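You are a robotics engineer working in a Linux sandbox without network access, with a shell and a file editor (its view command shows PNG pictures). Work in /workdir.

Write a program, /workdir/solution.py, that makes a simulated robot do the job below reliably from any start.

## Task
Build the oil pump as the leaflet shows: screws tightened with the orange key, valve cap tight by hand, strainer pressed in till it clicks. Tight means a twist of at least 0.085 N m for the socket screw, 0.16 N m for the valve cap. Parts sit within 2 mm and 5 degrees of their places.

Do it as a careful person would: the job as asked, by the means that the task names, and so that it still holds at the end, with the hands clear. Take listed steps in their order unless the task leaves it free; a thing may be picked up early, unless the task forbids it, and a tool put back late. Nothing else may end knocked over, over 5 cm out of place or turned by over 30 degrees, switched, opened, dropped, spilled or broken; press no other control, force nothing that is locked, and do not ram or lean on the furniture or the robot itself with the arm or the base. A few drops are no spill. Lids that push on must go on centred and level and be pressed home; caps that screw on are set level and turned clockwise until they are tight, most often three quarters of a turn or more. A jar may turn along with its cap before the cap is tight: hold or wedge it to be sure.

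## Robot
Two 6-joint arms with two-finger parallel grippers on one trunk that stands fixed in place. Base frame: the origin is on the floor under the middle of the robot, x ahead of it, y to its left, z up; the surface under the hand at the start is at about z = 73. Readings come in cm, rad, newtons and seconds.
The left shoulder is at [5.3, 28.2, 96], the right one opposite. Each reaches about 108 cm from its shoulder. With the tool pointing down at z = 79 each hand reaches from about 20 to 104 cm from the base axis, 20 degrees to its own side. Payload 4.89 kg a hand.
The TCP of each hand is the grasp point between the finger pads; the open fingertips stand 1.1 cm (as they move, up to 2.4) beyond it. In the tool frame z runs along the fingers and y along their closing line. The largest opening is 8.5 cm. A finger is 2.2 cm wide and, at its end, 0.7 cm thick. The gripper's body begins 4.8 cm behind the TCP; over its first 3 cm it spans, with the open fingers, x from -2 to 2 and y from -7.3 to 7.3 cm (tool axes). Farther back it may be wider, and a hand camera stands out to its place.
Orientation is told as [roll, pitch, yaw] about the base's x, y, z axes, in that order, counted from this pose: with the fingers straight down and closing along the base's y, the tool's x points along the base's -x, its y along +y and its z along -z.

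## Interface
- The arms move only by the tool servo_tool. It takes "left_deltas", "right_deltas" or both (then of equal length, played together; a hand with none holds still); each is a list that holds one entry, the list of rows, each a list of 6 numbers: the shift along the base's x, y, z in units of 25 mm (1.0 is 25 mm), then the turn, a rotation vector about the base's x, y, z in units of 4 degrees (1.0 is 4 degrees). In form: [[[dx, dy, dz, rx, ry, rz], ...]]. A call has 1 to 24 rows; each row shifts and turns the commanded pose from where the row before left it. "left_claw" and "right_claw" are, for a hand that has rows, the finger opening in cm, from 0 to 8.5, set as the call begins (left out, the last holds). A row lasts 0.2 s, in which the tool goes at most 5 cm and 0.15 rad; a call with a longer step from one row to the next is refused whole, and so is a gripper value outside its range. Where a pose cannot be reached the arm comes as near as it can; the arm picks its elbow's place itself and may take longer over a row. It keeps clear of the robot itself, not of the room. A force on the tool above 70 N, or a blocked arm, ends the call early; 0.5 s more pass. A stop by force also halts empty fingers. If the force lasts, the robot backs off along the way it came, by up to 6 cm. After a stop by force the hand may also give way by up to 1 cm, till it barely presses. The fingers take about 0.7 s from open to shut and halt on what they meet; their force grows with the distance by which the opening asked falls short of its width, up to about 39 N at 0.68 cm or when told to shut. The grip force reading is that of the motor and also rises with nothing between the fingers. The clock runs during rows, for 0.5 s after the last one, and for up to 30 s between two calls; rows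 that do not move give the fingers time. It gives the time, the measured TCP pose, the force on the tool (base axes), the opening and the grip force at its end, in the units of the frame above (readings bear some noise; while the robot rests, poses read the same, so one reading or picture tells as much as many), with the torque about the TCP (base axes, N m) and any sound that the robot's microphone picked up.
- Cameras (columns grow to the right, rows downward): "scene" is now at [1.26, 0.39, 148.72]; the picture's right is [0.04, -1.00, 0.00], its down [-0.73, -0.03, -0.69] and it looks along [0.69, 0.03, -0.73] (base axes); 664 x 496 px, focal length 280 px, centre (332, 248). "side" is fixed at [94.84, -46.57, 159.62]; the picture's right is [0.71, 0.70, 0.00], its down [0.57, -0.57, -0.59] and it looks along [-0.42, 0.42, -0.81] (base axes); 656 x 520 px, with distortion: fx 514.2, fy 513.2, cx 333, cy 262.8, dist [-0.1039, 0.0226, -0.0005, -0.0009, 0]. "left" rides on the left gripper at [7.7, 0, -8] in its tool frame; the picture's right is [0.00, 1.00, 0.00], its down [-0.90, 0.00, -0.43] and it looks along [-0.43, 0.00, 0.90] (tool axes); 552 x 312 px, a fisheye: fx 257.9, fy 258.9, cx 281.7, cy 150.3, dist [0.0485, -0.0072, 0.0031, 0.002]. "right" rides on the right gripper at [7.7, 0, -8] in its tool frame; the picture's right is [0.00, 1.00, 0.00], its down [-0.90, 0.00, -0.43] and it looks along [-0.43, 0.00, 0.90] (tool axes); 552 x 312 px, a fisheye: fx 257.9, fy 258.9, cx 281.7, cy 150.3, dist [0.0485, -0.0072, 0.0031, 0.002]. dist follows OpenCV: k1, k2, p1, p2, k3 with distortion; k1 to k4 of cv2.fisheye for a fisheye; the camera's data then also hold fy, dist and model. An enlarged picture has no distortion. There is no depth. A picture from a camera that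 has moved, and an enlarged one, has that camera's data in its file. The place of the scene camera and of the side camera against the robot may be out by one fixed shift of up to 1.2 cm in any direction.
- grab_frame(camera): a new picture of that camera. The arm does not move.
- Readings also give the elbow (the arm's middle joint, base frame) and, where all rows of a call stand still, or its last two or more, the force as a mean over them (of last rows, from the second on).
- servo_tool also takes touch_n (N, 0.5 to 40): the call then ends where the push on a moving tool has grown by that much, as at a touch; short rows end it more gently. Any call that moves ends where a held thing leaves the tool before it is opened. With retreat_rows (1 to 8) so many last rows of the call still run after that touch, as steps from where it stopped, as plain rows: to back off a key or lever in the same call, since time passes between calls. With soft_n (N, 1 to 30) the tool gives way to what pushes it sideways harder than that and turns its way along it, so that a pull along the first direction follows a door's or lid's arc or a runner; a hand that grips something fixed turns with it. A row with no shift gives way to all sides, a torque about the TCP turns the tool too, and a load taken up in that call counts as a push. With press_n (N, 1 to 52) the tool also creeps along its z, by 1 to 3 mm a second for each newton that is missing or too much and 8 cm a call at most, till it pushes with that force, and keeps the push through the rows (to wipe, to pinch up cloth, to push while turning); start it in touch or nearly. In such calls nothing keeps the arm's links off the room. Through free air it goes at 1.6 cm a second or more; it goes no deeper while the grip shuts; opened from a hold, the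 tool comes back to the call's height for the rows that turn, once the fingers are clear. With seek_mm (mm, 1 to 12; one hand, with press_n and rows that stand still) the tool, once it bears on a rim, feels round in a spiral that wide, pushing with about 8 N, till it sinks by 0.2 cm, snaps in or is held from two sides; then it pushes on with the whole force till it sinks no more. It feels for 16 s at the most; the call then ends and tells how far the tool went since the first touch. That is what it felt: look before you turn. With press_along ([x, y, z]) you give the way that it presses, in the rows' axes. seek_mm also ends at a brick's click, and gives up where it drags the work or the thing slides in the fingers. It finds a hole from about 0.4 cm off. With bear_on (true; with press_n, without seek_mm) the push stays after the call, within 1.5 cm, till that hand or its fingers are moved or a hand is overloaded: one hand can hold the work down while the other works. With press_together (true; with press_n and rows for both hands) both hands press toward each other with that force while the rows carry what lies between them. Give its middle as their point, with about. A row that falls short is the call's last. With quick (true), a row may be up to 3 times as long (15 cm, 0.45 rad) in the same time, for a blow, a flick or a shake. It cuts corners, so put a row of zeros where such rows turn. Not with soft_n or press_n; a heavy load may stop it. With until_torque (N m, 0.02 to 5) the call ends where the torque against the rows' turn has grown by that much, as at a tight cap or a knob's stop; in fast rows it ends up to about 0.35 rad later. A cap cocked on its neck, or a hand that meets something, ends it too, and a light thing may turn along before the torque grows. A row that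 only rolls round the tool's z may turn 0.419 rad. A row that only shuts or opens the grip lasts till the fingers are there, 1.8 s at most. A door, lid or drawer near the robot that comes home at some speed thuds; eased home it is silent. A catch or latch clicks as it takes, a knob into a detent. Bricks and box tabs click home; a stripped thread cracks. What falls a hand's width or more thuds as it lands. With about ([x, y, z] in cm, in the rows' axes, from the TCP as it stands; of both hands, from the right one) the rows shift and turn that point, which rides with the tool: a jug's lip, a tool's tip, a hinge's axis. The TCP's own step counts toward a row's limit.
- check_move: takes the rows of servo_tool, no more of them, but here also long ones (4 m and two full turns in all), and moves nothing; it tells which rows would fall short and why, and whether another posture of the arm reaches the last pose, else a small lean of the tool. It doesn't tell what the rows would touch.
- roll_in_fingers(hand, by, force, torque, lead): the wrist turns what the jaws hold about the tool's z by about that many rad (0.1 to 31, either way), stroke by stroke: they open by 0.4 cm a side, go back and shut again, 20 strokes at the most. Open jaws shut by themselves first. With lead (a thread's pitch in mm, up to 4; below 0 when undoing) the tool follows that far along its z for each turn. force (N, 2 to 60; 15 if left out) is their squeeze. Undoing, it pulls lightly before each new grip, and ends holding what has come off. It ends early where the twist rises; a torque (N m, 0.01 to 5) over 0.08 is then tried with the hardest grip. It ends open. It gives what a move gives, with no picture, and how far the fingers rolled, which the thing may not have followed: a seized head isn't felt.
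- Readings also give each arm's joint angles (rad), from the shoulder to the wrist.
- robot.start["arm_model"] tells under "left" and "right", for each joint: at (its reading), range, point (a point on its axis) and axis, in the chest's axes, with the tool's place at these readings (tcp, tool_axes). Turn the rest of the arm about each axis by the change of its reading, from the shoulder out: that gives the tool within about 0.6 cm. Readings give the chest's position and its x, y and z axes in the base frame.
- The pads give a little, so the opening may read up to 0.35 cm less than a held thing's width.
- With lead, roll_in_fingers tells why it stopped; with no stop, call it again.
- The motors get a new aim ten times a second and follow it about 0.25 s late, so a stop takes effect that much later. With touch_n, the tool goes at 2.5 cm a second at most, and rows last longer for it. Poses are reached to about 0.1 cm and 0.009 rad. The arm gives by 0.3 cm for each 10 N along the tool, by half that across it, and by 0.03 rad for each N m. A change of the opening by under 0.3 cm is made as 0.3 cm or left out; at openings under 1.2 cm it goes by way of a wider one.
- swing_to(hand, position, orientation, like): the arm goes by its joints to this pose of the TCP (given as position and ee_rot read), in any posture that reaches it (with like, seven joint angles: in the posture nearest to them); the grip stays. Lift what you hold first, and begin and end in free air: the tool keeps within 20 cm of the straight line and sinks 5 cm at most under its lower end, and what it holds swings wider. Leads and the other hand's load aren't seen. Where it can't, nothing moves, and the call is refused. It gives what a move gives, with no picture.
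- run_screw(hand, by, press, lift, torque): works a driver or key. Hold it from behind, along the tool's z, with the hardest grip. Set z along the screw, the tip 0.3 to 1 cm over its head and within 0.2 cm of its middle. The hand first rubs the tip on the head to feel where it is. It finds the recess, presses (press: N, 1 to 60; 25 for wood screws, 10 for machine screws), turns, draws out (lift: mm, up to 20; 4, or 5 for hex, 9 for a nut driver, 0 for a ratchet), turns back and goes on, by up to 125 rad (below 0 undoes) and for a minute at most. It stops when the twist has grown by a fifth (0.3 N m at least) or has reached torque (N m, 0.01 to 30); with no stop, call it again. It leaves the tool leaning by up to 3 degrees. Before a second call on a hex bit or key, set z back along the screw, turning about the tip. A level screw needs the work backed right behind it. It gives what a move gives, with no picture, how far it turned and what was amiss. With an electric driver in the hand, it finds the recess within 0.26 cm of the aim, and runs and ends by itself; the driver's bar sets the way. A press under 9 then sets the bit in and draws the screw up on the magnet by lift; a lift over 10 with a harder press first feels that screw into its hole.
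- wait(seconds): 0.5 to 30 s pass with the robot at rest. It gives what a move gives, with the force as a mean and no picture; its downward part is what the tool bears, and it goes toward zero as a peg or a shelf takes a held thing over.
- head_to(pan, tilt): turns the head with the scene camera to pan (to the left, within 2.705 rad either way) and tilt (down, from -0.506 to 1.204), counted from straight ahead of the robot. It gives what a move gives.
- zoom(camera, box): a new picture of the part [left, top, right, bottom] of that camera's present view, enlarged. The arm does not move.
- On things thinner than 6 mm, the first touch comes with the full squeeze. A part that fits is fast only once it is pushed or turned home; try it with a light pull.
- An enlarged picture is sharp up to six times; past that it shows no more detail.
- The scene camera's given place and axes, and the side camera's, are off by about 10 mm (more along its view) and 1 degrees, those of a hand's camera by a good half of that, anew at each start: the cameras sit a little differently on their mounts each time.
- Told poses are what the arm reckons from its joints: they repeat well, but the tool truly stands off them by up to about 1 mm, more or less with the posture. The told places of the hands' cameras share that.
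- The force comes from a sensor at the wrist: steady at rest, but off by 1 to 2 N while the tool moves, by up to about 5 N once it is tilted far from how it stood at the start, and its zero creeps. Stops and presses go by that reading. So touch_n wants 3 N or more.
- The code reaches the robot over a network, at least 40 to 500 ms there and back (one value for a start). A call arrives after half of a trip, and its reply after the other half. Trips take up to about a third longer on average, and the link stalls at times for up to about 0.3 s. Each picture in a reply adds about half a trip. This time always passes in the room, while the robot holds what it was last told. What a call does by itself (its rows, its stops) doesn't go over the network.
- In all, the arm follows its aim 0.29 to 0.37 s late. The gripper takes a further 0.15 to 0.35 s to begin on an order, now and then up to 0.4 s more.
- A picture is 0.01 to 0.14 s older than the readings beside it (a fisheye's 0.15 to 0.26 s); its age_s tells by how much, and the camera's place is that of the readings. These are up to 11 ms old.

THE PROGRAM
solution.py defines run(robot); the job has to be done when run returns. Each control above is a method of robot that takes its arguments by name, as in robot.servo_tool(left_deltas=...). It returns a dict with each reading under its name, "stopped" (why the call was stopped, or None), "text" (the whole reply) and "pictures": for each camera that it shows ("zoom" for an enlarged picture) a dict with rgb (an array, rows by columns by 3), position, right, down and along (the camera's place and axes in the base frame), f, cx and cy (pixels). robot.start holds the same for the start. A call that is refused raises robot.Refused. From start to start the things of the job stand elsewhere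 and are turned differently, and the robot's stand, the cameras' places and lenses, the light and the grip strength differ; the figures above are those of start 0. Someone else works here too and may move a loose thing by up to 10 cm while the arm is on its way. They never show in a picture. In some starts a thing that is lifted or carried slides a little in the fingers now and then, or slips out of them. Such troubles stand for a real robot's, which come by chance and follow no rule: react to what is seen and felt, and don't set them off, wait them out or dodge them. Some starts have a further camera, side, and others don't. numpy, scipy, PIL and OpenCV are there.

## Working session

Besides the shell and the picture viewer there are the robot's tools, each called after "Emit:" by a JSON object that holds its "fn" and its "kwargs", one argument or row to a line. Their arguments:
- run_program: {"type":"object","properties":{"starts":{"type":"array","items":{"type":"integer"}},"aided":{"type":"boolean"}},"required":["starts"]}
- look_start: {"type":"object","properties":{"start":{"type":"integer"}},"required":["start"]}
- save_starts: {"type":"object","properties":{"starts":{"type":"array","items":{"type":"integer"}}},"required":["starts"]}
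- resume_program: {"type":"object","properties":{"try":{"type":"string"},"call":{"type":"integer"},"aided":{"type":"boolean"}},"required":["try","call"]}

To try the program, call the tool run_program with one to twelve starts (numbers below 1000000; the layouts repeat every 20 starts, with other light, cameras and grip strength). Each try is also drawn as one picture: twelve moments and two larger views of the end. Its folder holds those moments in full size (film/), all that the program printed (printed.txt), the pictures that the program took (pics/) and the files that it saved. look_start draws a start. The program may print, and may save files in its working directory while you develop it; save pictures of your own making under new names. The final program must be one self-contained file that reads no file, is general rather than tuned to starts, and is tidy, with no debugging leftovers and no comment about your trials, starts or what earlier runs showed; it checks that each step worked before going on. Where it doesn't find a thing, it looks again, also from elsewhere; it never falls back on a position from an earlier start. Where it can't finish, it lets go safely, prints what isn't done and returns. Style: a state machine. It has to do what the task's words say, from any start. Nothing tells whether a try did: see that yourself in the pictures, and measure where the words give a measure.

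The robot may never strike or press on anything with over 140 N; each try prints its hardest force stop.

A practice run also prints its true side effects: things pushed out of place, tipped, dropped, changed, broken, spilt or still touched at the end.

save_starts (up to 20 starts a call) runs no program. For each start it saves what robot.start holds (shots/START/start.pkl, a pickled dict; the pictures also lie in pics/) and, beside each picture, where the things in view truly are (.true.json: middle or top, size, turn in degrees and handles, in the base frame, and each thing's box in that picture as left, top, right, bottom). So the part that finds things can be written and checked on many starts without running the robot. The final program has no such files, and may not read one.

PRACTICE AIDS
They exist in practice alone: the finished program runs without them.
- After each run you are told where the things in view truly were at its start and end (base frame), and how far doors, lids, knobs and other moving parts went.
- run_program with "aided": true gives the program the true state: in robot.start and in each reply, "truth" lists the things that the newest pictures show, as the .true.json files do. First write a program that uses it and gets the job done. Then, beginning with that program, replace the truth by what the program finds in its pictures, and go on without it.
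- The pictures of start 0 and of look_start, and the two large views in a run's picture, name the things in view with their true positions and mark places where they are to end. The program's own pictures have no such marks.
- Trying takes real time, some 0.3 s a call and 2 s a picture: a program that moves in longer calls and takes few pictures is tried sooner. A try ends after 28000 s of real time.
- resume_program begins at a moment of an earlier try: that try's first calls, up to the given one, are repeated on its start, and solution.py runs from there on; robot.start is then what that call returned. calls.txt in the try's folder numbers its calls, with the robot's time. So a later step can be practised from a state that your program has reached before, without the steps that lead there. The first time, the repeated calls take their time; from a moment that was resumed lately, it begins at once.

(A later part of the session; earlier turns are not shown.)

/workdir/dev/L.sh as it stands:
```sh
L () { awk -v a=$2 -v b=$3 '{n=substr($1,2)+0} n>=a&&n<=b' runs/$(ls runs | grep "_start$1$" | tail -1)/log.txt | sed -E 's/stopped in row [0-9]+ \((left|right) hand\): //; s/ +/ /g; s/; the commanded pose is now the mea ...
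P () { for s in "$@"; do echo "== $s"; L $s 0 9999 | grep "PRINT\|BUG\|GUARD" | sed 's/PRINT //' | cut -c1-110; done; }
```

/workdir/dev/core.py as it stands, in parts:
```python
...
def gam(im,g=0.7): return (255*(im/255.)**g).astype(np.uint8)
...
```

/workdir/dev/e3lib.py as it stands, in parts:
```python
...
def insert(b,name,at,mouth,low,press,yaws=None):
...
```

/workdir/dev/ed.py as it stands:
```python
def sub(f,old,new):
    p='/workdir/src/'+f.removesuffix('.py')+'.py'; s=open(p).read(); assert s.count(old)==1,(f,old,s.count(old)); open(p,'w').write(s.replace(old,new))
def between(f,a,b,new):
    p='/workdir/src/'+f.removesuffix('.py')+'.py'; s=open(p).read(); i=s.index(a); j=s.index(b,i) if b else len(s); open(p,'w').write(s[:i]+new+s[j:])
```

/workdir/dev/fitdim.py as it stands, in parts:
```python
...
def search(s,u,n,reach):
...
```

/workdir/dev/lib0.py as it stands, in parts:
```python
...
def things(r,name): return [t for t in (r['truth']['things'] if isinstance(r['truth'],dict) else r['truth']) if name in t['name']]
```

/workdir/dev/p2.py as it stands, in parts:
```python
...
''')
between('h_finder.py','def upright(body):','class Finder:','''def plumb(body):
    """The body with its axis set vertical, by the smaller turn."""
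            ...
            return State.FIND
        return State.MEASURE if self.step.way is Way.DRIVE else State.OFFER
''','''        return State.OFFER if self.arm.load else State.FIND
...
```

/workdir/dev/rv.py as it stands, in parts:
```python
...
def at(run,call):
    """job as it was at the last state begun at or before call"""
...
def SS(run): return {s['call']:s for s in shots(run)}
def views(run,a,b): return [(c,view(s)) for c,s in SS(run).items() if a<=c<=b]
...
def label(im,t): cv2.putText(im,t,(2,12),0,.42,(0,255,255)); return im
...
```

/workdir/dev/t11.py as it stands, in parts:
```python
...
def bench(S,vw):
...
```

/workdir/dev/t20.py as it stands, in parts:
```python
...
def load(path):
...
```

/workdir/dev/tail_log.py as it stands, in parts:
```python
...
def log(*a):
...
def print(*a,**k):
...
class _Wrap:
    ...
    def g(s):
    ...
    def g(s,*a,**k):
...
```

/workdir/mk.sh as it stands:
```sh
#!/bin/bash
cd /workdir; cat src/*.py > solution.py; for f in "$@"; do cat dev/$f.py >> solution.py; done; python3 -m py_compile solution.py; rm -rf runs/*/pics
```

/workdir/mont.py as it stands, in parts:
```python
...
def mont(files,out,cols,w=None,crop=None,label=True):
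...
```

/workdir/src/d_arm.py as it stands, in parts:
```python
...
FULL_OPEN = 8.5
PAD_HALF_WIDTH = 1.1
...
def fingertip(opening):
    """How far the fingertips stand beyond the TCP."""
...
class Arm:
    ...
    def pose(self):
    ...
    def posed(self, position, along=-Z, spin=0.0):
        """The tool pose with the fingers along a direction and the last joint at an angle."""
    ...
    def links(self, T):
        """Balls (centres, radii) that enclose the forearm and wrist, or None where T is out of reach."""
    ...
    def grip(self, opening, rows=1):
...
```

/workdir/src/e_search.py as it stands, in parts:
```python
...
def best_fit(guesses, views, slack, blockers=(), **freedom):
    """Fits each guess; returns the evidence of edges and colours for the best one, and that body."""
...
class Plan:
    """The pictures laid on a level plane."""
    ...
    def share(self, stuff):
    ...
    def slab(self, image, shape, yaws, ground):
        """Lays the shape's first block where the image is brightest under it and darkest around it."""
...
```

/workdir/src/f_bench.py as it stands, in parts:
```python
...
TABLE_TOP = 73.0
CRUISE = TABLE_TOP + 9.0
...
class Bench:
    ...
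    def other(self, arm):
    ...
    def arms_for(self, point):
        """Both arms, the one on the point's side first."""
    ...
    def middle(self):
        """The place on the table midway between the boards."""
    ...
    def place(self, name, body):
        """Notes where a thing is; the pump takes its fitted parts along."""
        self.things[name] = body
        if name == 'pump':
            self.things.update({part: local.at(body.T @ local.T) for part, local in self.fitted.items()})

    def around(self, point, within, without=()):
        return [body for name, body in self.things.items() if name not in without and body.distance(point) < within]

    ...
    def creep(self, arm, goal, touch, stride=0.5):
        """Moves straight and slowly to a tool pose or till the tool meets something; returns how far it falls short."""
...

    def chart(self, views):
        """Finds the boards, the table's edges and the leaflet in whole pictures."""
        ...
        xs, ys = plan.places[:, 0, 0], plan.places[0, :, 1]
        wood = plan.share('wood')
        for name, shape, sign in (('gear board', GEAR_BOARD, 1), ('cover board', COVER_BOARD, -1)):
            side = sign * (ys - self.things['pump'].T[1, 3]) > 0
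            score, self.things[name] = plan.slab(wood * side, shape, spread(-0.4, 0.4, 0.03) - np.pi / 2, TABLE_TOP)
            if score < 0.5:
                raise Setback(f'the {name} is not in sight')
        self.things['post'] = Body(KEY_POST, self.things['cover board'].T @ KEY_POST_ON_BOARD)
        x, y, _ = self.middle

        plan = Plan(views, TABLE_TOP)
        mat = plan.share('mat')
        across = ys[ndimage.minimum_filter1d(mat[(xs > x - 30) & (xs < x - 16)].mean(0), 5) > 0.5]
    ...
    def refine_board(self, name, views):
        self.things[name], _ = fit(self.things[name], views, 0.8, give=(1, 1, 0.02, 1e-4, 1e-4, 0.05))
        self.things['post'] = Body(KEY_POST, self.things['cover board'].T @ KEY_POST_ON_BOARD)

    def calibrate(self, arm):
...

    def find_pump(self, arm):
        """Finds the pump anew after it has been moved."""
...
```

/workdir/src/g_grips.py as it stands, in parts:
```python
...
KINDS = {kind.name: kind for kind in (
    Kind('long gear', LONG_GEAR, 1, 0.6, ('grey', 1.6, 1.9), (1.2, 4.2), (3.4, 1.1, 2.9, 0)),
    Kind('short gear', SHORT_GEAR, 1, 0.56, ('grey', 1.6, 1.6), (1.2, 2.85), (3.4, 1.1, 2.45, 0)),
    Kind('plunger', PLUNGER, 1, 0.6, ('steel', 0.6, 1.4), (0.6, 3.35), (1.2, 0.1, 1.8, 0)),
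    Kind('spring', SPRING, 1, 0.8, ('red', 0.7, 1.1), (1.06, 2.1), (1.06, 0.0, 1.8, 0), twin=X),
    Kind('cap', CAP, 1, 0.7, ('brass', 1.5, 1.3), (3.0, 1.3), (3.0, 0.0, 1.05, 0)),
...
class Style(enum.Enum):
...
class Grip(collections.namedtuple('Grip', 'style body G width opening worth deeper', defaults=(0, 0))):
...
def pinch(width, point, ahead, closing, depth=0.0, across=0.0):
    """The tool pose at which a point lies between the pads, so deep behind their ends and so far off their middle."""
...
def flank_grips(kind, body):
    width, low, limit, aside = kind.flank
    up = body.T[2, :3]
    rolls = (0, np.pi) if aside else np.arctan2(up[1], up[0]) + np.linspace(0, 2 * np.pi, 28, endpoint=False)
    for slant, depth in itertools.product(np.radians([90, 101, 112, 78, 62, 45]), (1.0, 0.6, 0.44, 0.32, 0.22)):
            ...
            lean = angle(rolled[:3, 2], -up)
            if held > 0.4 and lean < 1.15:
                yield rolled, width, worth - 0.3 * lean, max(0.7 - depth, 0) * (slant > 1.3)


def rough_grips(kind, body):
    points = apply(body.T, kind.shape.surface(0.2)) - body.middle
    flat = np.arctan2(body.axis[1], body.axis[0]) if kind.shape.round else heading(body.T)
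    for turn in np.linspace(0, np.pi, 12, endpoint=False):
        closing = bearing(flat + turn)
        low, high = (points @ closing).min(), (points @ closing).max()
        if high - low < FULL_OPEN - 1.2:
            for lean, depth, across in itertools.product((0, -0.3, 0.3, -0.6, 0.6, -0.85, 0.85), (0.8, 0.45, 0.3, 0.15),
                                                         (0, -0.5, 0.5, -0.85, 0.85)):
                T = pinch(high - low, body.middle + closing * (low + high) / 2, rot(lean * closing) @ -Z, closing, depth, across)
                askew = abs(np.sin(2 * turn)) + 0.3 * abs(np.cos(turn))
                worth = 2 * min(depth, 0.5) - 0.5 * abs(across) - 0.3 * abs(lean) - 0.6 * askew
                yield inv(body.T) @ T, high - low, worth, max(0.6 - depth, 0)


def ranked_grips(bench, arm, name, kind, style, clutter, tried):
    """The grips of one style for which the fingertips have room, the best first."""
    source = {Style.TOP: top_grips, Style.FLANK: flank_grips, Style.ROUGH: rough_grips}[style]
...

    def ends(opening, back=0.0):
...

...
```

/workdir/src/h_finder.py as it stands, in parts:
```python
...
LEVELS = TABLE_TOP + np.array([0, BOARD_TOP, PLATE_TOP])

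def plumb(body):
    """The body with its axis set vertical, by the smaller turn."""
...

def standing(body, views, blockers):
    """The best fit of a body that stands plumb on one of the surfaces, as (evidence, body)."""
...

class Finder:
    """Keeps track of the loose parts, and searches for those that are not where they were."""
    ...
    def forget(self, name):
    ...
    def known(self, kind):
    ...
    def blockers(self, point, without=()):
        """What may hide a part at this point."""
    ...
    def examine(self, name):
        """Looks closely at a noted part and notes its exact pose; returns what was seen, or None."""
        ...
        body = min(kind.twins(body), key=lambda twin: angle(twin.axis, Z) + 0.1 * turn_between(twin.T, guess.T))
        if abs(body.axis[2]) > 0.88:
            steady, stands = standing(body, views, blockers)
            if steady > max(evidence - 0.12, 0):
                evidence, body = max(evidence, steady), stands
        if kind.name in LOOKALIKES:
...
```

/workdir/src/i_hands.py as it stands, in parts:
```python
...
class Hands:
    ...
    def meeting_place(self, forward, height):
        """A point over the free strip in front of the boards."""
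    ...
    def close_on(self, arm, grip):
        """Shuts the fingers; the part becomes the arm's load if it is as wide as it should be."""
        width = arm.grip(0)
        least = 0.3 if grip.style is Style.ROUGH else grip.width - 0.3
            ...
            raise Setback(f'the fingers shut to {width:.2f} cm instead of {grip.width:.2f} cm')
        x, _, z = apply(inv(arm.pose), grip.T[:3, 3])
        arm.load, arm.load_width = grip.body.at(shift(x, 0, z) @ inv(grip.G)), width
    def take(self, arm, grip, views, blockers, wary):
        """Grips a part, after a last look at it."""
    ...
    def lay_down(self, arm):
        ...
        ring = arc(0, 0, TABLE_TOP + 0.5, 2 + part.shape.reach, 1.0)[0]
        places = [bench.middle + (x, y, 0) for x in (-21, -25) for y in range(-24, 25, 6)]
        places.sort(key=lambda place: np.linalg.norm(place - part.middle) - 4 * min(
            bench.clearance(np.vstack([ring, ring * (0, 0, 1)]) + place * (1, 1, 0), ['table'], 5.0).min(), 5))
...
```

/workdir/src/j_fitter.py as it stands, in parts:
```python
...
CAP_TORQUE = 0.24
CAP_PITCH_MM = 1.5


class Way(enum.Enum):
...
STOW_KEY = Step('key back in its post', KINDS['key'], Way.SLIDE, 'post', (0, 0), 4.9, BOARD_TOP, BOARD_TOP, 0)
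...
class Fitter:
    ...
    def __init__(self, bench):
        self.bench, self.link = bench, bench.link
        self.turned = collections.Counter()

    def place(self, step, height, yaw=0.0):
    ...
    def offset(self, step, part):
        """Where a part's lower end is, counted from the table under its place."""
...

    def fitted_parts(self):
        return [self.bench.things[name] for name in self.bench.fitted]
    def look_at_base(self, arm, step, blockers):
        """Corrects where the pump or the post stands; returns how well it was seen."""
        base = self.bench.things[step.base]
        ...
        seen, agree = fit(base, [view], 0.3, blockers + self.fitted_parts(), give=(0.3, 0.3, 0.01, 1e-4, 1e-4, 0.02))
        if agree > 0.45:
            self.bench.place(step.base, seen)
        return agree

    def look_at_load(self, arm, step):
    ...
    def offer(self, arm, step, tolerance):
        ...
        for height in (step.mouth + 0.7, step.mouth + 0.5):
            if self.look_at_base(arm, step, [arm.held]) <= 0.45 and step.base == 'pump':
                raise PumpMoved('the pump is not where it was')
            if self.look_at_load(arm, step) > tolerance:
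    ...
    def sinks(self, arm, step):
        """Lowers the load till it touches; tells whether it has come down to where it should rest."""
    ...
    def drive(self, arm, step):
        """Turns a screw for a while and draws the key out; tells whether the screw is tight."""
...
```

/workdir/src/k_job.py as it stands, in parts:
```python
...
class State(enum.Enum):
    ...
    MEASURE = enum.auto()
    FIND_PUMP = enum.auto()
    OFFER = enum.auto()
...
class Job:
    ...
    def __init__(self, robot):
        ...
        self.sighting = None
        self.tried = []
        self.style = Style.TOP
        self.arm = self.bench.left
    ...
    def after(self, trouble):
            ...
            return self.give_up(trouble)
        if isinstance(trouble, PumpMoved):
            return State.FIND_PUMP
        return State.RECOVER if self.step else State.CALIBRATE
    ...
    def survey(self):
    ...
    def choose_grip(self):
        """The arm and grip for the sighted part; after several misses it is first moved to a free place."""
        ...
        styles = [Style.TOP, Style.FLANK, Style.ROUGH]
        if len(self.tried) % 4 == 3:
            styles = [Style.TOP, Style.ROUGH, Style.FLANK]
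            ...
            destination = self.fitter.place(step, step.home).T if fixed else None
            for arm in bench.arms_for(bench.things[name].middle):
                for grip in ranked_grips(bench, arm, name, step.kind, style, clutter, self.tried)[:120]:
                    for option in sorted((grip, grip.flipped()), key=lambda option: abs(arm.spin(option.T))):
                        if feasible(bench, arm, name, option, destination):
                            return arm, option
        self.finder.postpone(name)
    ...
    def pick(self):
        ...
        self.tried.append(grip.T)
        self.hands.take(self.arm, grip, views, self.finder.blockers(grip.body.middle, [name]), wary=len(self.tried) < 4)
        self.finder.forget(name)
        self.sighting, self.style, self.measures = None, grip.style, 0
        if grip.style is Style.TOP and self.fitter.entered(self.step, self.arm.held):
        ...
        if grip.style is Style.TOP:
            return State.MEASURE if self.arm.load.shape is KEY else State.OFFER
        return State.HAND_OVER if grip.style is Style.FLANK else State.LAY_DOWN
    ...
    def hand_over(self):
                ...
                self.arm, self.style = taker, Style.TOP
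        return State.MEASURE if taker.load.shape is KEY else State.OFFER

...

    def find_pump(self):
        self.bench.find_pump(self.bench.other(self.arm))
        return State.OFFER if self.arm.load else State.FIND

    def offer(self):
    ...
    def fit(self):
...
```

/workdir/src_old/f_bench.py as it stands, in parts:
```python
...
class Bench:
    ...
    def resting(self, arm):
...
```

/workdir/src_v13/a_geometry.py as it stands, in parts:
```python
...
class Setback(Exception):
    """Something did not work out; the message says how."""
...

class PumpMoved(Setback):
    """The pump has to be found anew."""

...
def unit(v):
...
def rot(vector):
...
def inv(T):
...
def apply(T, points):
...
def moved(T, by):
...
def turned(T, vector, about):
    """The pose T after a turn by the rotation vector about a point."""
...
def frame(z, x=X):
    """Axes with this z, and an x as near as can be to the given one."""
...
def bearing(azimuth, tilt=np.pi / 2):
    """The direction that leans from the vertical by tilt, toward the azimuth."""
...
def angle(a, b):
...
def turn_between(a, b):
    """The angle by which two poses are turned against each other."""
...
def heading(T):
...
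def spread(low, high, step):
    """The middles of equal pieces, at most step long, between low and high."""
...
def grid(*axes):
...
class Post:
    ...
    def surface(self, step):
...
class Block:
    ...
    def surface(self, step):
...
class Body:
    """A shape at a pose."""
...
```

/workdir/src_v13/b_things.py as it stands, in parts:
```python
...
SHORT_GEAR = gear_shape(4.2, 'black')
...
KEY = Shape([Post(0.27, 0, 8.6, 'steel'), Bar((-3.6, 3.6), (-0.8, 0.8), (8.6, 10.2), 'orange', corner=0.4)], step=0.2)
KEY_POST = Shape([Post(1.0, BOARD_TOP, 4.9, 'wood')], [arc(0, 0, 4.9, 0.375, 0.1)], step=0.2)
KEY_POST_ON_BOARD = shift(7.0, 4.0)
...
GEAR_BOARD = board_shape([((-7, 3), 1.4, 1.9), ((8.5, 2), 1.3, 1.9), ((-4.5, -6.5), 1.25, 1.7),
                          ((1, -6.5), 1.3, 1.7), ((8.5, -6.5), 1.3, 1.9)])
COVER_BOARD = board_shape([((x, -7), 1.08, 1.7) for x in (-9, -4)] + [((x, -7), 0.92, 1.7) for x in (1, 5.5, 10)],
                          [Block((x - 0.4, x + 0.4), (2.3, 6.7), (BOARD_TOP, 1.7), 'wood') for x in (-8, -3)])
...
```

```bash
cd /workdir; . dev/L.sh; for s in 14 15 21 57 26; do echo "== $s: $(L $s 0 9999 | awk '/## short gear FIND/{p=1} /## pin 1/{p=0} p' | grep "sinks\|## short gear FIT" | sed -E 's/.*FIT.*/|/; s/.*sinks (True|False).* (-?[0-9.]+) ?\]/\2/' | tr '\n' ' ')"; done; grep -A22 "def lower" src_v13/j_fitter.py; for f in runs/013_start*/log.txt; do echo "$f $(awk '/## short gear FIT/{p=1} /## pin 1/{p=0} p' $f | grep "< servo\|lower\|PRINT" | sed -E "s/.*< servo . \{?'?([a-z]?)[^[]*\[[^,]*,[^,]*, ([0-9.]*)\].*/\1\2/; s/.*lower.*/OK/; s/.*PRINT.*/X/" | head -28 | tr '\n' ' ')"; done
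```

```text
== 14: | 1.39 1.36 1.49 -0.04 
== 15: | 1.48 1.62 1.45 1.64 1.38 1.6 1.69 1.67 1.63 1.35 | -0.03 
== 21: | -0.04 
== 57: | 1.57 1.57 1.58 1.57 1.61 1.58 1.58 1.59 1.6 1.63 | 1.38 1.55 1.62 1.54 1.54 1.54 1.56 1.51 1.61 1.57 | 1.54 1.56 1.57 1.56 1.52 1.53 1.57 1.52 1.55 1.58 | -0.08 
== 26: | 1.58 1.64 0.02 
    def lower(self, arm, step):
        """Lowers the load till it rests in its place, feeling for the way in where it catches."""
        remedies = [self.seek, self.seek]
        if step.way is Way.MESH:
            twists = [functools.partial(self.twist, by=by) for by in (0.33, -0.66)]
            remedies = [*twists, self.seek, *[functools.partial(self.hop, by=0.13)] * 5]
        for remedy in [*remedies, None]:
            above = self.offset(step, arm.held)[2] - step.rest
            self.bench.creep(arm, moved(arm.pose, -max(above + 0.25, 0.1) * Z), 4, 0.2)
            if self.offset(step, arm.held)[2] < step.rest + 0.35:
                break
            if remedy is None:
                raise Setback('the part does not go in')
            remedy(arm)
        if step.push:
            self.push(arm, step.push)

    def drive(self, arm, step):
        """Turns a screw for a while and draws the key out; tells whether the screw is tight."""
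        reply = self.link.call('run_screw', hand=arm.side, by=45, press=step.push, lift=5, torque=SCREW_TORQUE)
        self.turned[step] += reply.get('turned', 0)
        stopped, depth = reply['stopped'] or '', self.offset(step, arm.held)[2]
        if self.bench.creep(arm, arm.pose @ shift(z=-1.6), 10, 0.3) > 0.5:
runs/013_start10/log.txt t80.26 t80.25 p80.25 OK 
runs/013_start11/log.txt t81.83 t81.78 p81.7 t81.65 t81.65 p81.51 t81.41 t81.4 p81.06 t81.06 t81.06 t81.21 t81.19 t81.52 t81.47 t81.75 t81.74 t81.75 t81.75 t81.74 t81.74 X t80.14 t80.13 p80.12 OK 
runs/013_start14/log.txt p80.26 OK 
runs/013_start15/log.txt t81.85 t81.84 p80.92 t80.33 t80.33 p80.33 OK 
runs/013_start18/log.txt t80.32 t80.32 p80.31 OK 
runs/013_start19/log.txt t81.91 t81.89 p81.86 t81.82 t81.82 p81.82 t81.79 t81.79 p81.21 t81.18 t81.18 t81.35 t81.34 t81.5 t81.5 t81.87 t81.87 t81.84 t81.84 t81.82 t81.82 X t81.99 t81.97 p81.35 t81.28 t81.27 p80.74 
runs/013_start22/log.txt t80.32 t80.31 p80.31 OK 
runs/013_start37/log.txt t81.63 t81.58 p80.14 p80.12 OK 
runs/013_start5/log.txt t80.21 t80.21 p80.21 OK 
runs/013_start8/log.txt t82.01 t82.0 p82.0 t81.96 t81.96 p80.91 t80.45 t80.42 p80.42 OK 
```

```bash
cd /workdir/dev; export OMP_NUM_THREADS=1 OPENBLAS_NUM_THREADS=1; cat > t56.py <<'EOF'
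from rv import *
ims=[]
for run,a,b in (('014_start57',139,141),('014_start57',195,197),('014_start15',90,104)):
    j=at(run,a)
    got=[(c,v) for c,v in views(run,a,b) if SS(run)[c]['tag']=='short gear OFFER'][-2:]
    for c,v in got:
        s=SS(run)[c]; g=Body(SHORT_GEAR,s['pose']@s['load']); 
        u=v.project(apply(g.T,2*Z)); h=4.5*v.f/np.linalg.norm(g.middle-v.eye); k=500/(2*h)
        im=cv2.warpAffine(gam(v.rgb[...,::-1],.55),np.array([[k,0,250-k*u[0]],[0,k,250-k*u[1]]]),(500,500),flags=cv2.INTER_CUBIC)
        ims.append(label(im,f'{c} {v.rgb.shape}'))
mont(ims[0::2]+ims[1::2],'/workdir/v/a.png',3)
EOF
python3 t56.py
```

```text
(no output)
```

View /workdir/v/a.png

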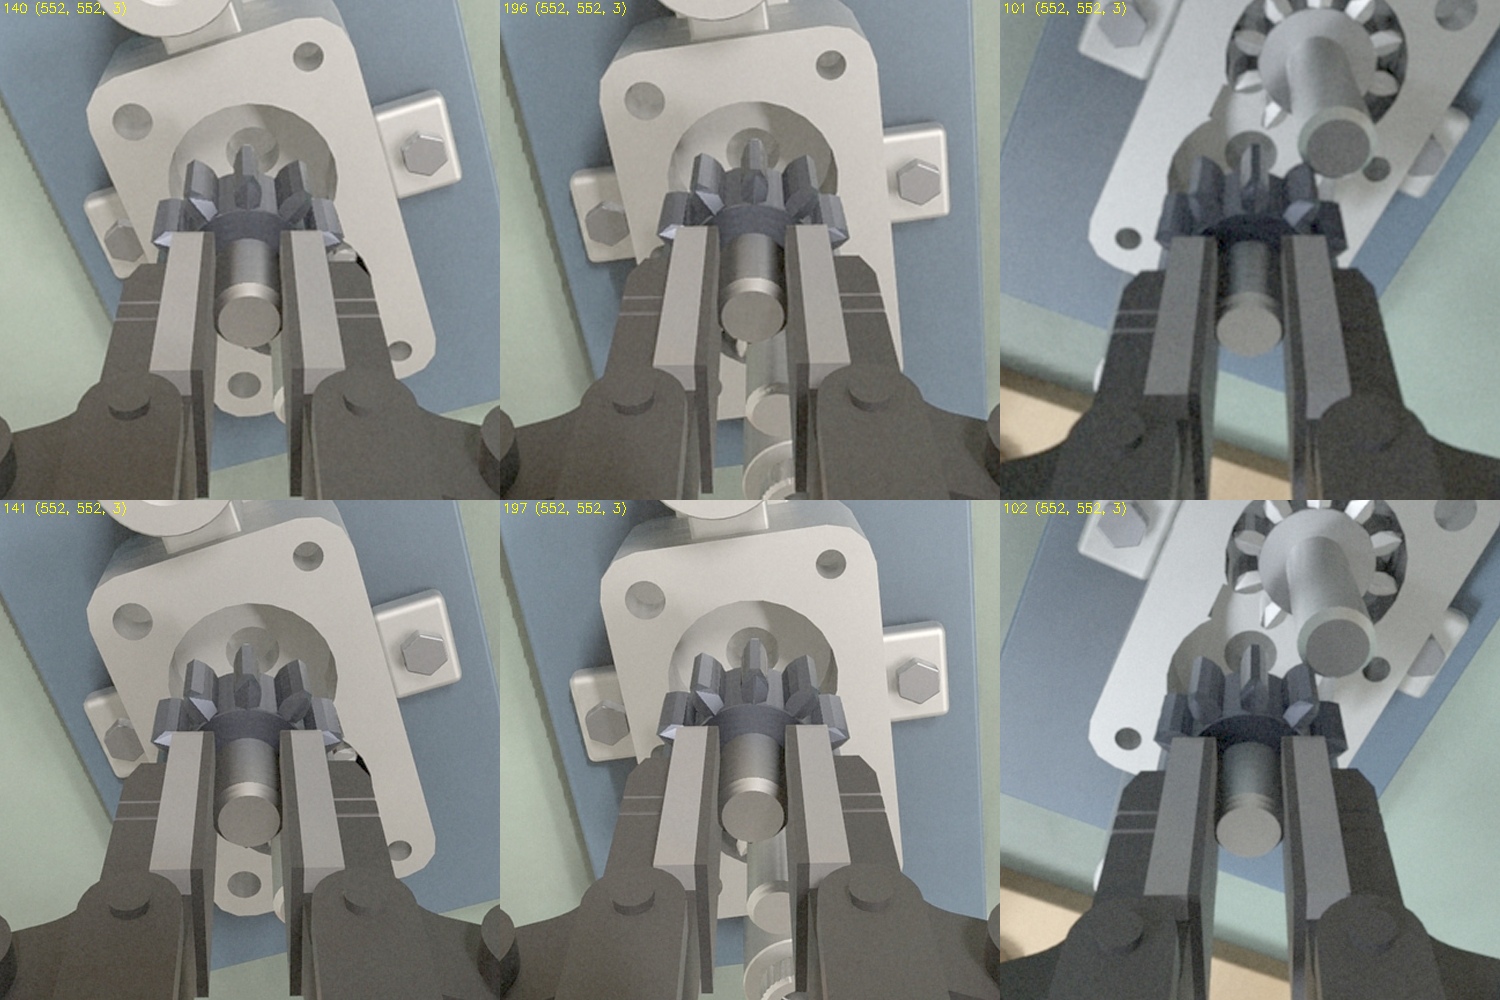

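```bash
cd /workdir; python3 - <<'EOF'
import re,glob,collections,numpy as np
D=collections.defaultdict(list); S=collections.defaultdict(list)
num=lambda s:[float(x) for x in s.split()]
for f in sorted(glob.glob('runs/01[34]_start*/log.txt')):
    prev=None; acc=None
    for l in open(f):
        m=re.search(r'## (.*) ([A-Z_]+) ?([lr]?) cpu',l)
        if m:
            if acc is not None: D[key].append(acc); acc=None
            step,st=re.sub(r' \d','',m[1]),m[2]
            if st=='OFFER': key=(step,prev[:4]); acc=None
            prev=st; continue
        m=re.search(r'look_at_load (\S+) \[([^]]*)\]',l)
        if m and m[1]!='inf': acc=(acc if acc is not None else 0)+np.array(num(m[2]))
        m=re.search(r'(?:sinks True|lower) \[([^]]*)\]',l)
        if m: S[step].append(num(m[1]))
for k,v in sorted(D.items()):
    v=np.array(v)
    if 'tight' not in k[0] and 'key' not in k[0]: print(k,len(v),'med',np.median(v,0).round(2),'x:',np.sort(v[:,0]).round(2)[::max(1,len(v)//12)])
EOF
```

```text
('cover', 'MEAS') 4 med [-0.08 -0.    0.12] x: [-0.11 -0.08 -0.07 -0.04]
('cover', 'PICK') 15 med [-0.02 -0.05  0.06] x: [-0.18 -0.15 -0.08 -0.08 -0.08 -0.05 -0.04 -0.02 -0.01  0.    0.02  0.03
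  0.03  0.08  0.09]
('long gear', 'HAND') 2 med [-0.1  -0.    0.02] x: [-0.12 -0.08]
('long gear', 'PICK') 13 med [ 0.01  0.   -0.03] x: [-0.07 -0.05 -0.04 -0.02 -0.01  0.01  0.01  0.02  0.04  0.04  0.05  0.07
  0.08]
('pin', 'HAND') 4 med [ 0.01 -0.02  0.  ] x: [-0.1  -0.01  0.03  0.05]
('pin', 'MEAS') 2 med [ 0.08 -0.09  0.02] x: [0.07 0.09]
('pin', 'PICK') 24 med [-0.04 -0.04  0.  ] x: [-0.11 -0.1  -0.07 -0.06 -0.05 -0.05 -0.04 -0.04 -0.01 -0.01  0.    0.03]
('plunger', 'PICK') 10 med [-0.03  0.   -0.01] x: [-0.09 -0.07 -0.06 -0.04 -0.04 -0.03 -0.02 -0.01  0.    0.02]
('screw', 'HAND') 41 med [-0.03  0.    0.03] x: [-0.16 -0.13 -0.09 -0.07 -0.05 -0.05 -0.04 -0.02 -0.01  0.    0.02  0.04
  0.08  0.12]
('screw', 'MEAS') 1 med [ 0.01 -0.06  0.02] x: [0.01]
('short gear', 'HAND') 3 med [-0.06 -0.03 -0.01] x: [-0.08 -0.06 -0.02]
('short gear', 'MEAS') 5 med [-0.13 -0.01  0.  ] x: [-0.13 -0.13 -0.13 -0.13 -0.04]
('short gear', 'PICK') 13 med [-0.02 -0.01  0.  ] x: [-0.1  -0.09 -0.07 -0.06 -0.04 -0.03 -0.02 -0.02 -0.02 -0.02 -0.01  0.
  0.05]
('spring', 'MEAS') 1 med [-0.14 -0.06 -0.02] x: [-0.14]
('spring', 'PICK') 10 med [-0.07 -0.02  0.  ] x: [-0.18 -0.12 -0.11 -0.11 -0.07 -0.07 -0.05 -0.05 -0.04  0.03]
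('strainer', 'HAND') 5 med [-0.05  0.02  0.01] x: [-0.17 -0.07 -0.05 -0.04  0.  ]
('strainer', 'PICK') 7 med [-0.06 -0.01 -0.01] x: [-0.15 -0.07 -0.07 -0.06 -0.03 -0.01  0.02]
('valve cap', 'HAND') 1 med [-0.1   0.07  0.09] x: [-0.1]
('valve cap', 'MEAS') 3 med [0.12 0.03 0.  ] x: [0.1  0.12 0.2 ]
('valve cap', 'PICK') 12 med [-0.04 -0.01  0.04] x: [-0.19 -0.17 -0.08 -0.06 -0.04 -0.04 -0.04 -0.03 -0.02 -0.01  0.01  0.05]
```

```bash
cd /workdir; . dev/L.sh; W=110 L 57 135 180 | grep "look_at_base\|servo" | awk 'NR<4||NR%2==0' | head -16; W=110 L 57 298 330 | grep -v "servo\|##"; for s in 14 15 21 57 26; do L $s 0 130 | awk '/## long gear FIT/{p=1} /## short/{p=0} p' | grep sinks; done; grep -A22 "^--- 143 " runs/014_start57/replies.txt | grep "right_\|^---\|stopped" | cut -c1-140
```

```text
[137 246] look_at_base 0.87 [-0.02 0. ]
[140 249] look_at_base 0.88 [0. 0.]
[143 255] < servo r {'touch_n': 4} [57.07, 7.09, 81.92] [-0.3, -0.2, 0.9] touch
[144 256] < servo r {'touch_n': 4} [57.07, 7.09, 81.92] [0.2, -0.2, 1.0] touch
[148 263] < servo r {'touch_n': 4} [57.08, 7.1, 81.92] [0.3, 0.9, 1.3] touch
[152 270] < servo r {'touch_n': 4} [57.09, 7.14, 81.93] [0.3, 0.2, 0.1] touch
[156 278] < servo r {'touch_n': 4} [57.08, 7.09, 81.92] [0.2, 0.3, 0.1] touch
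[160 284] < servo r {'touch_n': 4} [57.09, 7.06, 81.96] [0.1, -0.6, 1.2] touch
[164 291] < servo r {'touch_n': 4} [57.09, 7.08, 81.93] [-0.2, 0.1, 1.1] touch
[168 298] < servo r {'touch_n': 4} [57.1, 7.14, 81.93] [0.4, 0.2, 0.9] touch
[172 304] < servo r {'touch_n': 4} [57.05, 7.21, 81.94] [0.6, 0.1, 1.0] touch
[176 312] < servo r {'touch_n': 4} [56.93, 7.12, 81.95] [0.2, 0.1, 0.9] touch
[180 318] < servo r {'touch_n': 4} [57.13, 6.93, 81.98] [-0.1, 0.0, 1.6] touch
[298 539] lay_down [40.27 9.3 75.12] ax[-0.01 -0. 1. ]
[305 549] examine short gear 14 1.04 [40.15 9.09 75.1 ] ax[-0. -0. 1.] 0
[305 549] choose_grip left TOP w 1.20 open 2.40 lean 0 worth 0.00
[311 560] close_on left 1.22 T [0.02 0. 5.39] [ 0. -0. -1.]
[314 566] look_at_base 0.85 [-0.07 -0.09]
[315 566] look_at_load 0.02 [ 0.02 -0.01 0. ] 0deg
[317 569] look_at_base 0.83 [-0.03 0.01]
[318 569] look_at_load 0.05 [ 0.03 -0.04 0.01] 0deg
[322 580] sinks True [ 0.07 -0.02 -0.08]
[326 586] look_at_base 0.85 [-0. -0.01]
[327 586] inspect 1 0.99 [-0. 0. -0.08]
[77 135] sinks True [ 0. -0.01 0.02]
[77 146] sinks True [-0. 0.02 0.05]
[77 163] sinks True [0. 0.02 0.05]
[98 172] sinks True [-0. -0.01 -0.07]
[81 135] sinks True [ 0.03 -0.01 0.06]
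--- 143 short gear FIT servo_tool {'touch_n': 4, 'right_deltas': 24} 
right_position: [57.07, 7.09, 81.92]
right_ee_rot: [-0.002, 0.003, 1.258]
right_wrist_force: [-0.3, -0.2, 0.9]
right_moment: [0.0, -0.04, 0.01]
right_width: 1.22
right_finger_force: 31.3
right_joint angles: [0.578, 0.702, 0.0, 1.477, 2.176, 1.574, -0.681]
right_elbow: [28.59, -26.5, 128.5]
stopped in row 19 (right hand): the force on the tool changed by as much as was asked; the commanded pose now lies on the row's line, as far
```

```bash
cd /workdir; python3 - <<'EOF'
import re,glob,numpy as np
for f in sorted(glob.glob('runs/01[34]_start*/log.txt')):
    drop=None; out=[]
    for l in open(f):
        m=re.search(r'## (.*) ([A-Z_]+) ?([lr]?) cpu',l)
        if m: step,st=m[1],m[2]
        m=re.search(r'< servo . .*?\[([^]]*)\].*held thing left',l)
        if m: drop=np.array(eval('['+m[1]+']')),step[:9],st[:4]
        m=re.search(r'examine .* (\d\.\d\d) \[([^]]*)\]',l)
        if m and drop:
            p=np.array(m[2].split(),float); out.append(f'{drop[1]}/{drop[2]} z{drop[0][2]:.0f} x{drop[0][0]:.0f}>{p[0]:.0f} d{np.linalg.norm((p-drop[0])[:2]):.0f}'); drop=None
    if out: print(f[5:16],'; '.join(out))
EOF
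grep -h "held thing left" runs/014_start15/log.txt | tail -2 | cut -c1-90; cat runs/01[34]*/log.txt | awk '/## /{p=($0~/key back.*OFFER/)} p&&/look_at_base/{print $4}' | sort -n | tr '\n' ' ' | cut -c1-400; python3 - <<'EOF'
import sys; sys.path.insert(0,'/workdir/dev')
from core import *
for st in (0,1,2,3,4,6,7,9,12,13,16,17):
    s=pickle.load(open(f'/workdir/shots/{st}/start.pkl','rb')); p=s['pictures']['scene']; W=pickle.load(open(f'/workdir/dev/world{st}.pkl','rb'))
    v=View(p['rgb'],pose(frame(p['along'],p['right']),p['position']),p['f'],(p['cx'],p['cy']),np.ones(3))
    xs=np.arange(10,45,.5); c=v.sample(p['rgb'].astype(np.float32),v.project(grid(xs,np.arange(-8,8.),[73])[:,:,0])).mean(1)
    d=np.linalg.norm(np.diff(c,axis=0),axis=1); print((st,float(xs[d.argmax()]),int(W['gear board'][0,3].round())),end=' ')
EOF
```

```text
013_start14 short gea/PICK z82 x64>64 d0; screw 3/HAND z85 x51>49 d2; screw 1 t/MEAS z93 x68>72 d6; screw 1 t/MEAS z102 x44>60 d17; valve cap/PICK z79 x83>85 d2; valve cap/MEAS z86 x44>47 d4; valve cap/HAND z85 x46>47 d4
013_start15 pin 1/OFFE z86 x69>77 d32; screw 1/HAND z85 x50>61 d17; screw 3/PICK z76 x47>46 d1; screw 1 t/OFFE z94 x59>55 d9
013_start18 pin 1/PICK z81 x64>53 d25; screw 2 t/MEAS z93 x40>44 d4
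013_start5/ pin 1/OFFE z86 x57>50 d34; screw 3/PICK z79 x59>59 d1; screw 3/HAND z84 x40>61 d30; screw 3 t/MEAS z95 x50>28 d23; plunger/PICK z81 x56>56 d0
013_start8/ screw 1/PICK z76 x50>50 d1
014_start14 screw 1/OFFE z86 x51>74 d23; screw 2/FIT z82 x74>76 d3; screw 1 t/MEAS z92 x72>64 d8; key back /MEAS z94 x44>42 d3; key back /MEAS z92 x44>59 d29
014_start15 key back /OFFE z93 x63>73 d17; key back /PICK z78 x73>75 d4; key back /MEAS z98 x45>45 d6; key back /PICK z76 x78>46 d36; key back /PICK z81 x47>44 d4; key back /MEAS z92 x45>41 d6
[1125 2692] PRINT key back in its post: the left arm was stopped: stopped in row 7 (left h
[1125 2692] PRINT Giving up: the left arm was stopped: stopped in row 7 (left hand): the h
0.03 0.03 0.03 0.46 0.48 0.49 0.52 0.52 0.53 0.53 0.53 0.54 0.55 0.55 0.56 0.57 0.57 0.58 0.59 0.59 0.60 0.60 0.60 0.61 0.61 0.61 0.62 0.64 0.64 0.65 0.66 
(0, 16.0, 71) (1, 29.5, 71) (2, 19.5, 70) (3, 17.5, 71) (4, 17.5, 68) (6, 21.0, 65) (7, 23.0, 61) (9, 17.5, 61) (12, 28.0, 71) (13, 17.0, 62) (16, 17.0, 61) (17, 20.5, 61) 
```

```bash
cd /workdir/dev; export OMP_NUM_THREADS=1 OPENBLAS_NUM_THREADS=1; cat > p6.py <<'EOF'
from ed import *
# --- bases that have moved
sub('a_geometry','''class PumpMoved(Setback):
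    """The pump has to be found anew."""''','''class BaseMoved(Setback):
    """The pump, or the key's post, has to be found anew."""''')
sub('f_bench','''        wood = plan.share('wood')
        for name, shape, sign in (('gear board', GEAR_BOARD, 1), ('cover board', COVER_BOARD, -1)):
            side = sign * (ys - self.things['pump'].T[1, 3]) > 0
            score, self.things[name] = plan.slab(wood * side, shape, spread(-0.4, 0.4, 0.03) - np.pi / 2, TABLE_TOP)
            if score < 0.5:
                raise Setback(f'the {name} is not in sight')
        self.things['post'] = Body(KEY_POST, self.things['cover board'].T @ KEY_POST_ON_BOARD)
        x, y, _ = self.middle

        plan = Plan(views, TABLE_TOP)
''','''        self.spot_board('gear board', GEAR_BOARD, plan)
        self.spot_board('cover board', COVER_BOARD, plan)
        x, y, _ = self.middle

        plan = Plan(views, TABLE_TOP)
''')
sub('f_bench','''    def chart(self, views):''','''    def spot_board(self, name, shape, plan):
        """Notes roughly where a board is: the gears' board lies left of the pump, the cover's right of it."""
        side = (plan.places[..., 1] > self.things['pump'].T[1, 3]) == (shape is GEAR_BOARD)
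        score, board = plan.slab(plan.share('wood') * side, shape, spread(-0.6, 0.6, 0.03) - np.pi / 2, TABLE_TOP)
        if score < 0.5:
            raise Setback(f'the {name} is not in sight')
        self.place(name, board)

    def chart(self, views):''')
sub('f_bench','''        self.things[name], _ = fit(self.things[name], views, 0.8, give=(1, 1, 0.02, 1e-4, 1e-4, 0.05))
        self.things['post'] = Body(KEY_POST, self.things['cover board'].T @ KEY_POST_ON_BOARD)
''','''        self.place(name, fit(self.things[name], views, 0.8, give=(1, 1, 0.02, 1e-4, 1e-4, 0.05))[0])
''')
sub('f_bench','''the pump takes its fitted parts along."""''','''the pump takes its fitted parts along, and the cover's board its post."""''')
sub('f_bench','''for part, local in self.fitted.items()})
''','''for part, local in self.fitted.items()})
        if name == 'cover board':
            self.things['post'] = Body(KEY_POST, body.T @ KEY_POST_ON_BOARD)
''')
sub('f_bench','''    def find_pump(self, arm):''','''    def find_post(self, arm):
        """Finds the key's post anew after its board has been moved."""
        wide, close = self.survey(arm, self.things['cover board'].middle)
        self.spot_board('cover board', COVER_BOARD, Plan(wide, TABLE_TOP + 1))
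        self.refine_board('cover board', close)

    def find_pump(self, arm):''')
sub('j_fitter','''returns how well it was seen."""''','''tells whether it was seen."""''')
sub('j_fitter','''        if agree > 0.45:
            self.bench.place(step.base, seen)
        return agree
''','''        if agree < (0.45 if step.base == 'pump' else 0.3):
            return False
        self.bench.place(step.base, seen)
        return True
''')
sub('j_fitter','''            if self.look_at_base(arm, step, [arm.held]) <= 0.45 and step.base == 'pump':
                raise PumpMoved('the pump is not where it was')''','''            if not self.look_at_base(arm, step, [arm.held]):
                raise BaseMoved(f'the {step.base} is not where it was')''')
sub('k_job','    FIND_PUMP = ','    FIND_BASE = ')
sub('k_job','''PumpMoved):
            return State.FIND_PUMP''','''BaseMoved):
            return State.FIND_BASE''')
sub('k_job','''    def find_pump(self):
        self.bench.find_pump(self.bench.other(self.arm))
        return State.OFFER if self.arm.load else State.FIND
''','''    def find_base(self):
        find = self.bench.find_pump if self.step.base == 'pump' else self.bench.find_post
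        find(self.bench.other(self.arm))
        return State.OFFER
''')
# --- key lying flat
between('h_finder','def plumb(body):','def standing(','''def squared(body):
    """The body, turned by the least angle onto one of its ends, or the key onto one of its flat sides."""
    axis = max([body.axis, body.T[:3, 1]] if body.shape is KEY else [body.axis], key=lambda axis: abs(axis[2]))
    up = np.copysign(1, axis[2]) * Z
    return body.at(turned(body.T, unit(np.cross(axis, up)) * angle(axis, up), body.middle))


def settled(body):
    """The body, set square and on the surface under it where it is so within the error of the pictures."""
    if turn_between(squared(body).T, body.T) * body.shape.reach < 0.11:
        body = squared(body)
    gap = min(body.bottom - LEVELS, key=lambda gap: abs(gap + 0.1))
    return body.at(moved(body.T, -gap * Z)) if -0.35 < gap < 0.15 or body.bottom < TABLE_TOP else body


''')
between('h_finder','def standing(','class Finder','''def resting(body, views, blockers):
    """The best fit of a body that rests square on one of the surfaces, as (evidence, body)."""
    body, aside = squared(body), (0, -0.2, 0.2) if body.shape is KEY else [0]
    guesses = [body.at(moved(body.T, (x, y, level - 0.08 - body.bottom)))
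               for level, x, y in itertools.product(LEVELS, aside, aside) if abs(level - body.bottom) < 1]
    return best_fit(guesses, views, 0.13 * min(body.shape.reach, 4), blockers, give=(1, 1, 0.01, 1e-4, 1e-4, 0.5))


''')
sub('h_finder','''        if abs(body.axis[2]) > 0.88:
            steady, stands = standing(body, views, blockers)
            if steady > max(evidence - 0.12, 0):
                evidence, body = max(evidence, steady), stands''','''        if turn_between(squared(body).T, body.T) < 0.5:
            steady, square = resting(body, views, blockers)
            if steady > max(evidence - 0.12, 0):
                evidence, body = max(evidence, steady), square''')
# --- grips
sub('g_grips','''            if held > 0.4 and lean < 1.15:
                yield rolled, width, worth - 0.3 * lean, max(0.7 - depth, 0) * (slant > 1.3)''',
'''            if held > 0.4 and lean < 1.15 and depth > least_depth:
                yield rolled, width, worth - 0.3 * lean, max(full_depth - depth, 0) * (slant > 1.3)''')
sub('g_grips','''    up = body.T[2, :3]
''','''    least_depth, full_depth = (0.4, 1.2) if kind.shape is KEY else (0, 0.7)
    up = body.T[2, :3]
''')
between('g_grips','def rough_grips(','def ranked_grips(','''def rough_grips(kind, body):
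    spots = [(x, 0, 9.4) for x in (-2.4, 2.4)] if kind.shape is KEY else [kind.shape.middle]
    flat = np.arctan2(body.axis[1], body.axis[0]) if kind.shape.round else heading(body.T)
    for spot, turn in itertools.product(apply(body.T, spots), np.linspace(0, np.pi, 12, endpoint=False)):
        closing, points = bearing(flat + turn), apply(body.T, kind.shape.surface(0.2)) - spot
        between = points[np.abs(points @ np.cross(closing, Z)) < PAD_HALF_WIDTH + 0.9] @ closing
        low, high = between.min(), between.max()
        if high - low < FULL_OPEN - 1.2:
            for lean, depth, across in itertools.product((0, -0.3, 0.3, -0.6, 0.6, -0.85, 0.85), (0.8, 0.45, 0.3, 0.15),
                                                         (0, -0.5, 0.5, -0.85, 0.85)):
                T = pinch(high - low, spot + closing * (low + high) / 2, rot(lean * closing) @ -Z, closing, depth, across)
                askew = abs(np.sin(2 * turn)) + 0.3 * abs(np.cos(turn))
                worth = 2 * min(depth, 0.5) - 0.5 * abs(across) - 0.3 * abs(lean) - 0.6 * askew
                yield inv(body.T) @ T, high - low, worth, max(0.6 - depth, 0)


''')
between('i_hands','''        width = arm.grip(0)''','''        x, _, z = apply(inv(arm.pose)''','''        least = max(grip.width - (1.0 if grip.style is Style.ROUGH else 0.3), 0.2)
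        for asked in [grip.width - 1.3] * (grip.width > 2.5) + [0]:
            width = arm.grip(asked)
            if not least < width < grip.width + 0.22:
                arm.grip(max(grip.opening, width + 0.6))
                raise Setback(f'the fingers shut to {width:.2f} cm instead of {grip.width:.2f} cm')
''')
sub('i_hands','''        places = [bench.middle + (x, y, 0) for x in (-21, -25) for y in range(-24, 25, 6)]
        places.sort(key=lambda place: np.linalg.norm(place - part.middle) - 4 * min(''','''        places = [self.meeting_place(x, TABLE_TOP) + y * Y for x in (5, 1) for y in range(-20, 21, 5)]
        places.sort(key=lambda place: np.linalg.norm(place - self.meeting_place(3, TABLE_TOP)) - 4 * min(''')
# --- which hand
sub('j_fitter','''    def fitted_parts(self):''','''    def within_reach(self, arm, step):
        """Whether the arm can bring the step's part to where it ends."""
        step = STOW_KEY if step.way is Way.DRIVE else step
        over = apply(self.place(step, CRUISE - TABLE_TOP).T, (step.kind.top[1] + 4) * Z)
        return arm.links(arm.posed(over)) is not None

    def fitted_parts(self):''')
sub('k_job','''        if len(self.tried) % 4 == 3:''','''        if self.misses % 3 == 2:''')
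sub('k_job','''            for arm in bench.arms_for(bench.things[name].middle):
''','''            for arm in bench.arms_for(bench.things[name].middle):
                fitting = arm if style is Style.TOP else bench.other(arm)
                if style is not Style.ROUGH and not self.fitter.within_reach(fitting, step):
                    continue
''')
sub('k_job','''        self.hands.take(self.arm, grip, views, self.finder.blockers(grip.body.middle, [name]), wary=len(self.tried) < 4)
        self.finder.forget(name)
        self.sighting, self.style, self.measures = None, grip.style, 0''','''        self.misses += 1
        self.hands.take(self.arm, grip, views, self.finder.blockers(grip.body.middle, [name]), wary=self.misses < 4)
        self.finder.forget(name)
        self.sighting, self.style, self.misses, self.measures = None, grip.style, 0, 0''')
sub('k_job','''        self.tried = []
''','''        self.tried, self.misses = [], 0
''')
sub('k_job','''            return State.MEASURE if self.arm.load.shape is KEY else State.OFFER''','''            return State.MEASURE if self.step.way is Way.DRIVE else State.OFFER''')
sub('k_job','''        return State.MEASURE if taker.load.shape is KEY else State.OFFER''','''        return State.MEASURE if self.step.way is Way.DRIVE else State.OFFER''')
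# --- gears
between('j_fitter','    def lower(self, arm, step):','    def drive(','''    def hop(self, arm, start):
        """Lifts a gear off what it has met, and turns and shifts it a little from the start, each time differently."""
        count = next(self.hops)
        turn = ((0.382 * count + 0.5) % 1 - 0.5) * GEAR_PITCH
        self.bench.creep(arm, moved(arm.pose, 0.4 * Z), 10)
        self.bench.creep(arm, moved(start @ pose(rot(turn * Z)), 0.1 * bearing(2.0 * count) + (arm.pose - start)[2, 3] * Z), 10)

    def lower(self, arm, step):
        """Lowers the load into its place, feeling for the way in. A gear whose teeth are in may be left to settle."""
        hop, seek = functools.partial(self.hop, arm, arm.pose), functools.partial(self.seek, arm)
        for remedy in [hop, hop, hop, seek] * 2 + [None] if step.way is Way.MESH else [seek, seek, None]:
            if self.sinks(arm, step) or step.way is Way.MESH and self.offset(step, arm.held)[2] < step.rest + 1.15:
                return
            if not remedy:
                raise Setback('the part does not go in')
            remedy()

''')
sub('j_fitter','''CAP_PITCH_MM = 1.5
''','''CAP_PITCH_MM = 1.5
GEAR_PITCH = 2 * np.pi / 10
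''')
sub('j_fitter','''        self.turned = collections.Counter()
''','''        self.turned, self.hops = collections.Counter(), itertools.count(1)
''')
EOF
python3 p6.py; cd ..; ./mk.sh; cd dev; cat > t57.py <<'EOF'
from rv import *
for run,cs in (('014_start15',(685,713,727,780,798,884,937,965,983)),('014_start14',(513,542,559,579,597,754))):
  for c in cs:
    j=at(run,c); name=j.finder.known(KINDS['key'])[0]; old=j.bench.things[name]
    vs=[v for _,v in views(run,c-6,c)][-3:]; j.bench.close_looks=lambda *a:vs
    j.sighting=s=j.finder.examine(name); b=j.bench.things[name]; j.step=STOW_KEY; t=time.time()
    out=[]
    for m in (0,2):
        j.misses=m; arm,g=j.choose_grip(); out.append('%s %s w%.1f lean%.0f tipz%.2f'%(arm.side[0],g.style.name,g.width,np.degrees(angle(g.T[:3,2],-Z)),apply(g.T,fingertip(g.width)*Z)[2]))
    print(c,'%.2f'%s.evidence,b.middle.round(1),'tip %.2f hnd %.2f'%(b.T[2,3],apply(b.T,9.4*Z)[2]),out,'%.1fs'%(time.time()-t),flush=True)
EOF
grep -q "import.*time" core.py || sed -i '1a import time' t57.py; python3 t57.py
```

```text
685 1.02 [ 73.  -34.8  75.2] tip 75.20 hnd 75.20 ['r ROUGH w1.6 lean0 tipz74.40', 'r ROUGH w1.6 lean0 tipz74.40'] 3.6sTraceback (most recent call last):
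  File "/workdir/dev/t57.py", line 9, in <module>
    j.misses=m; arm,g=j.choose_grip(); out.append('%s %s w%.1f lean%.0f tipz%.2f'%(arm.side[0],g.style.name,g.width,np.degrees(angle(g.T[:3,2],-Z)),apply(g.T,fingertip(g.width)*Z)[2]))
                      ~~~~~~~~~~~~~^^
  File "/workdir/src/k_job.py", line 150, in choose_grip
    raise Setback('there is no room to grip the part')
core.Setback: there is no room to grip the part
```

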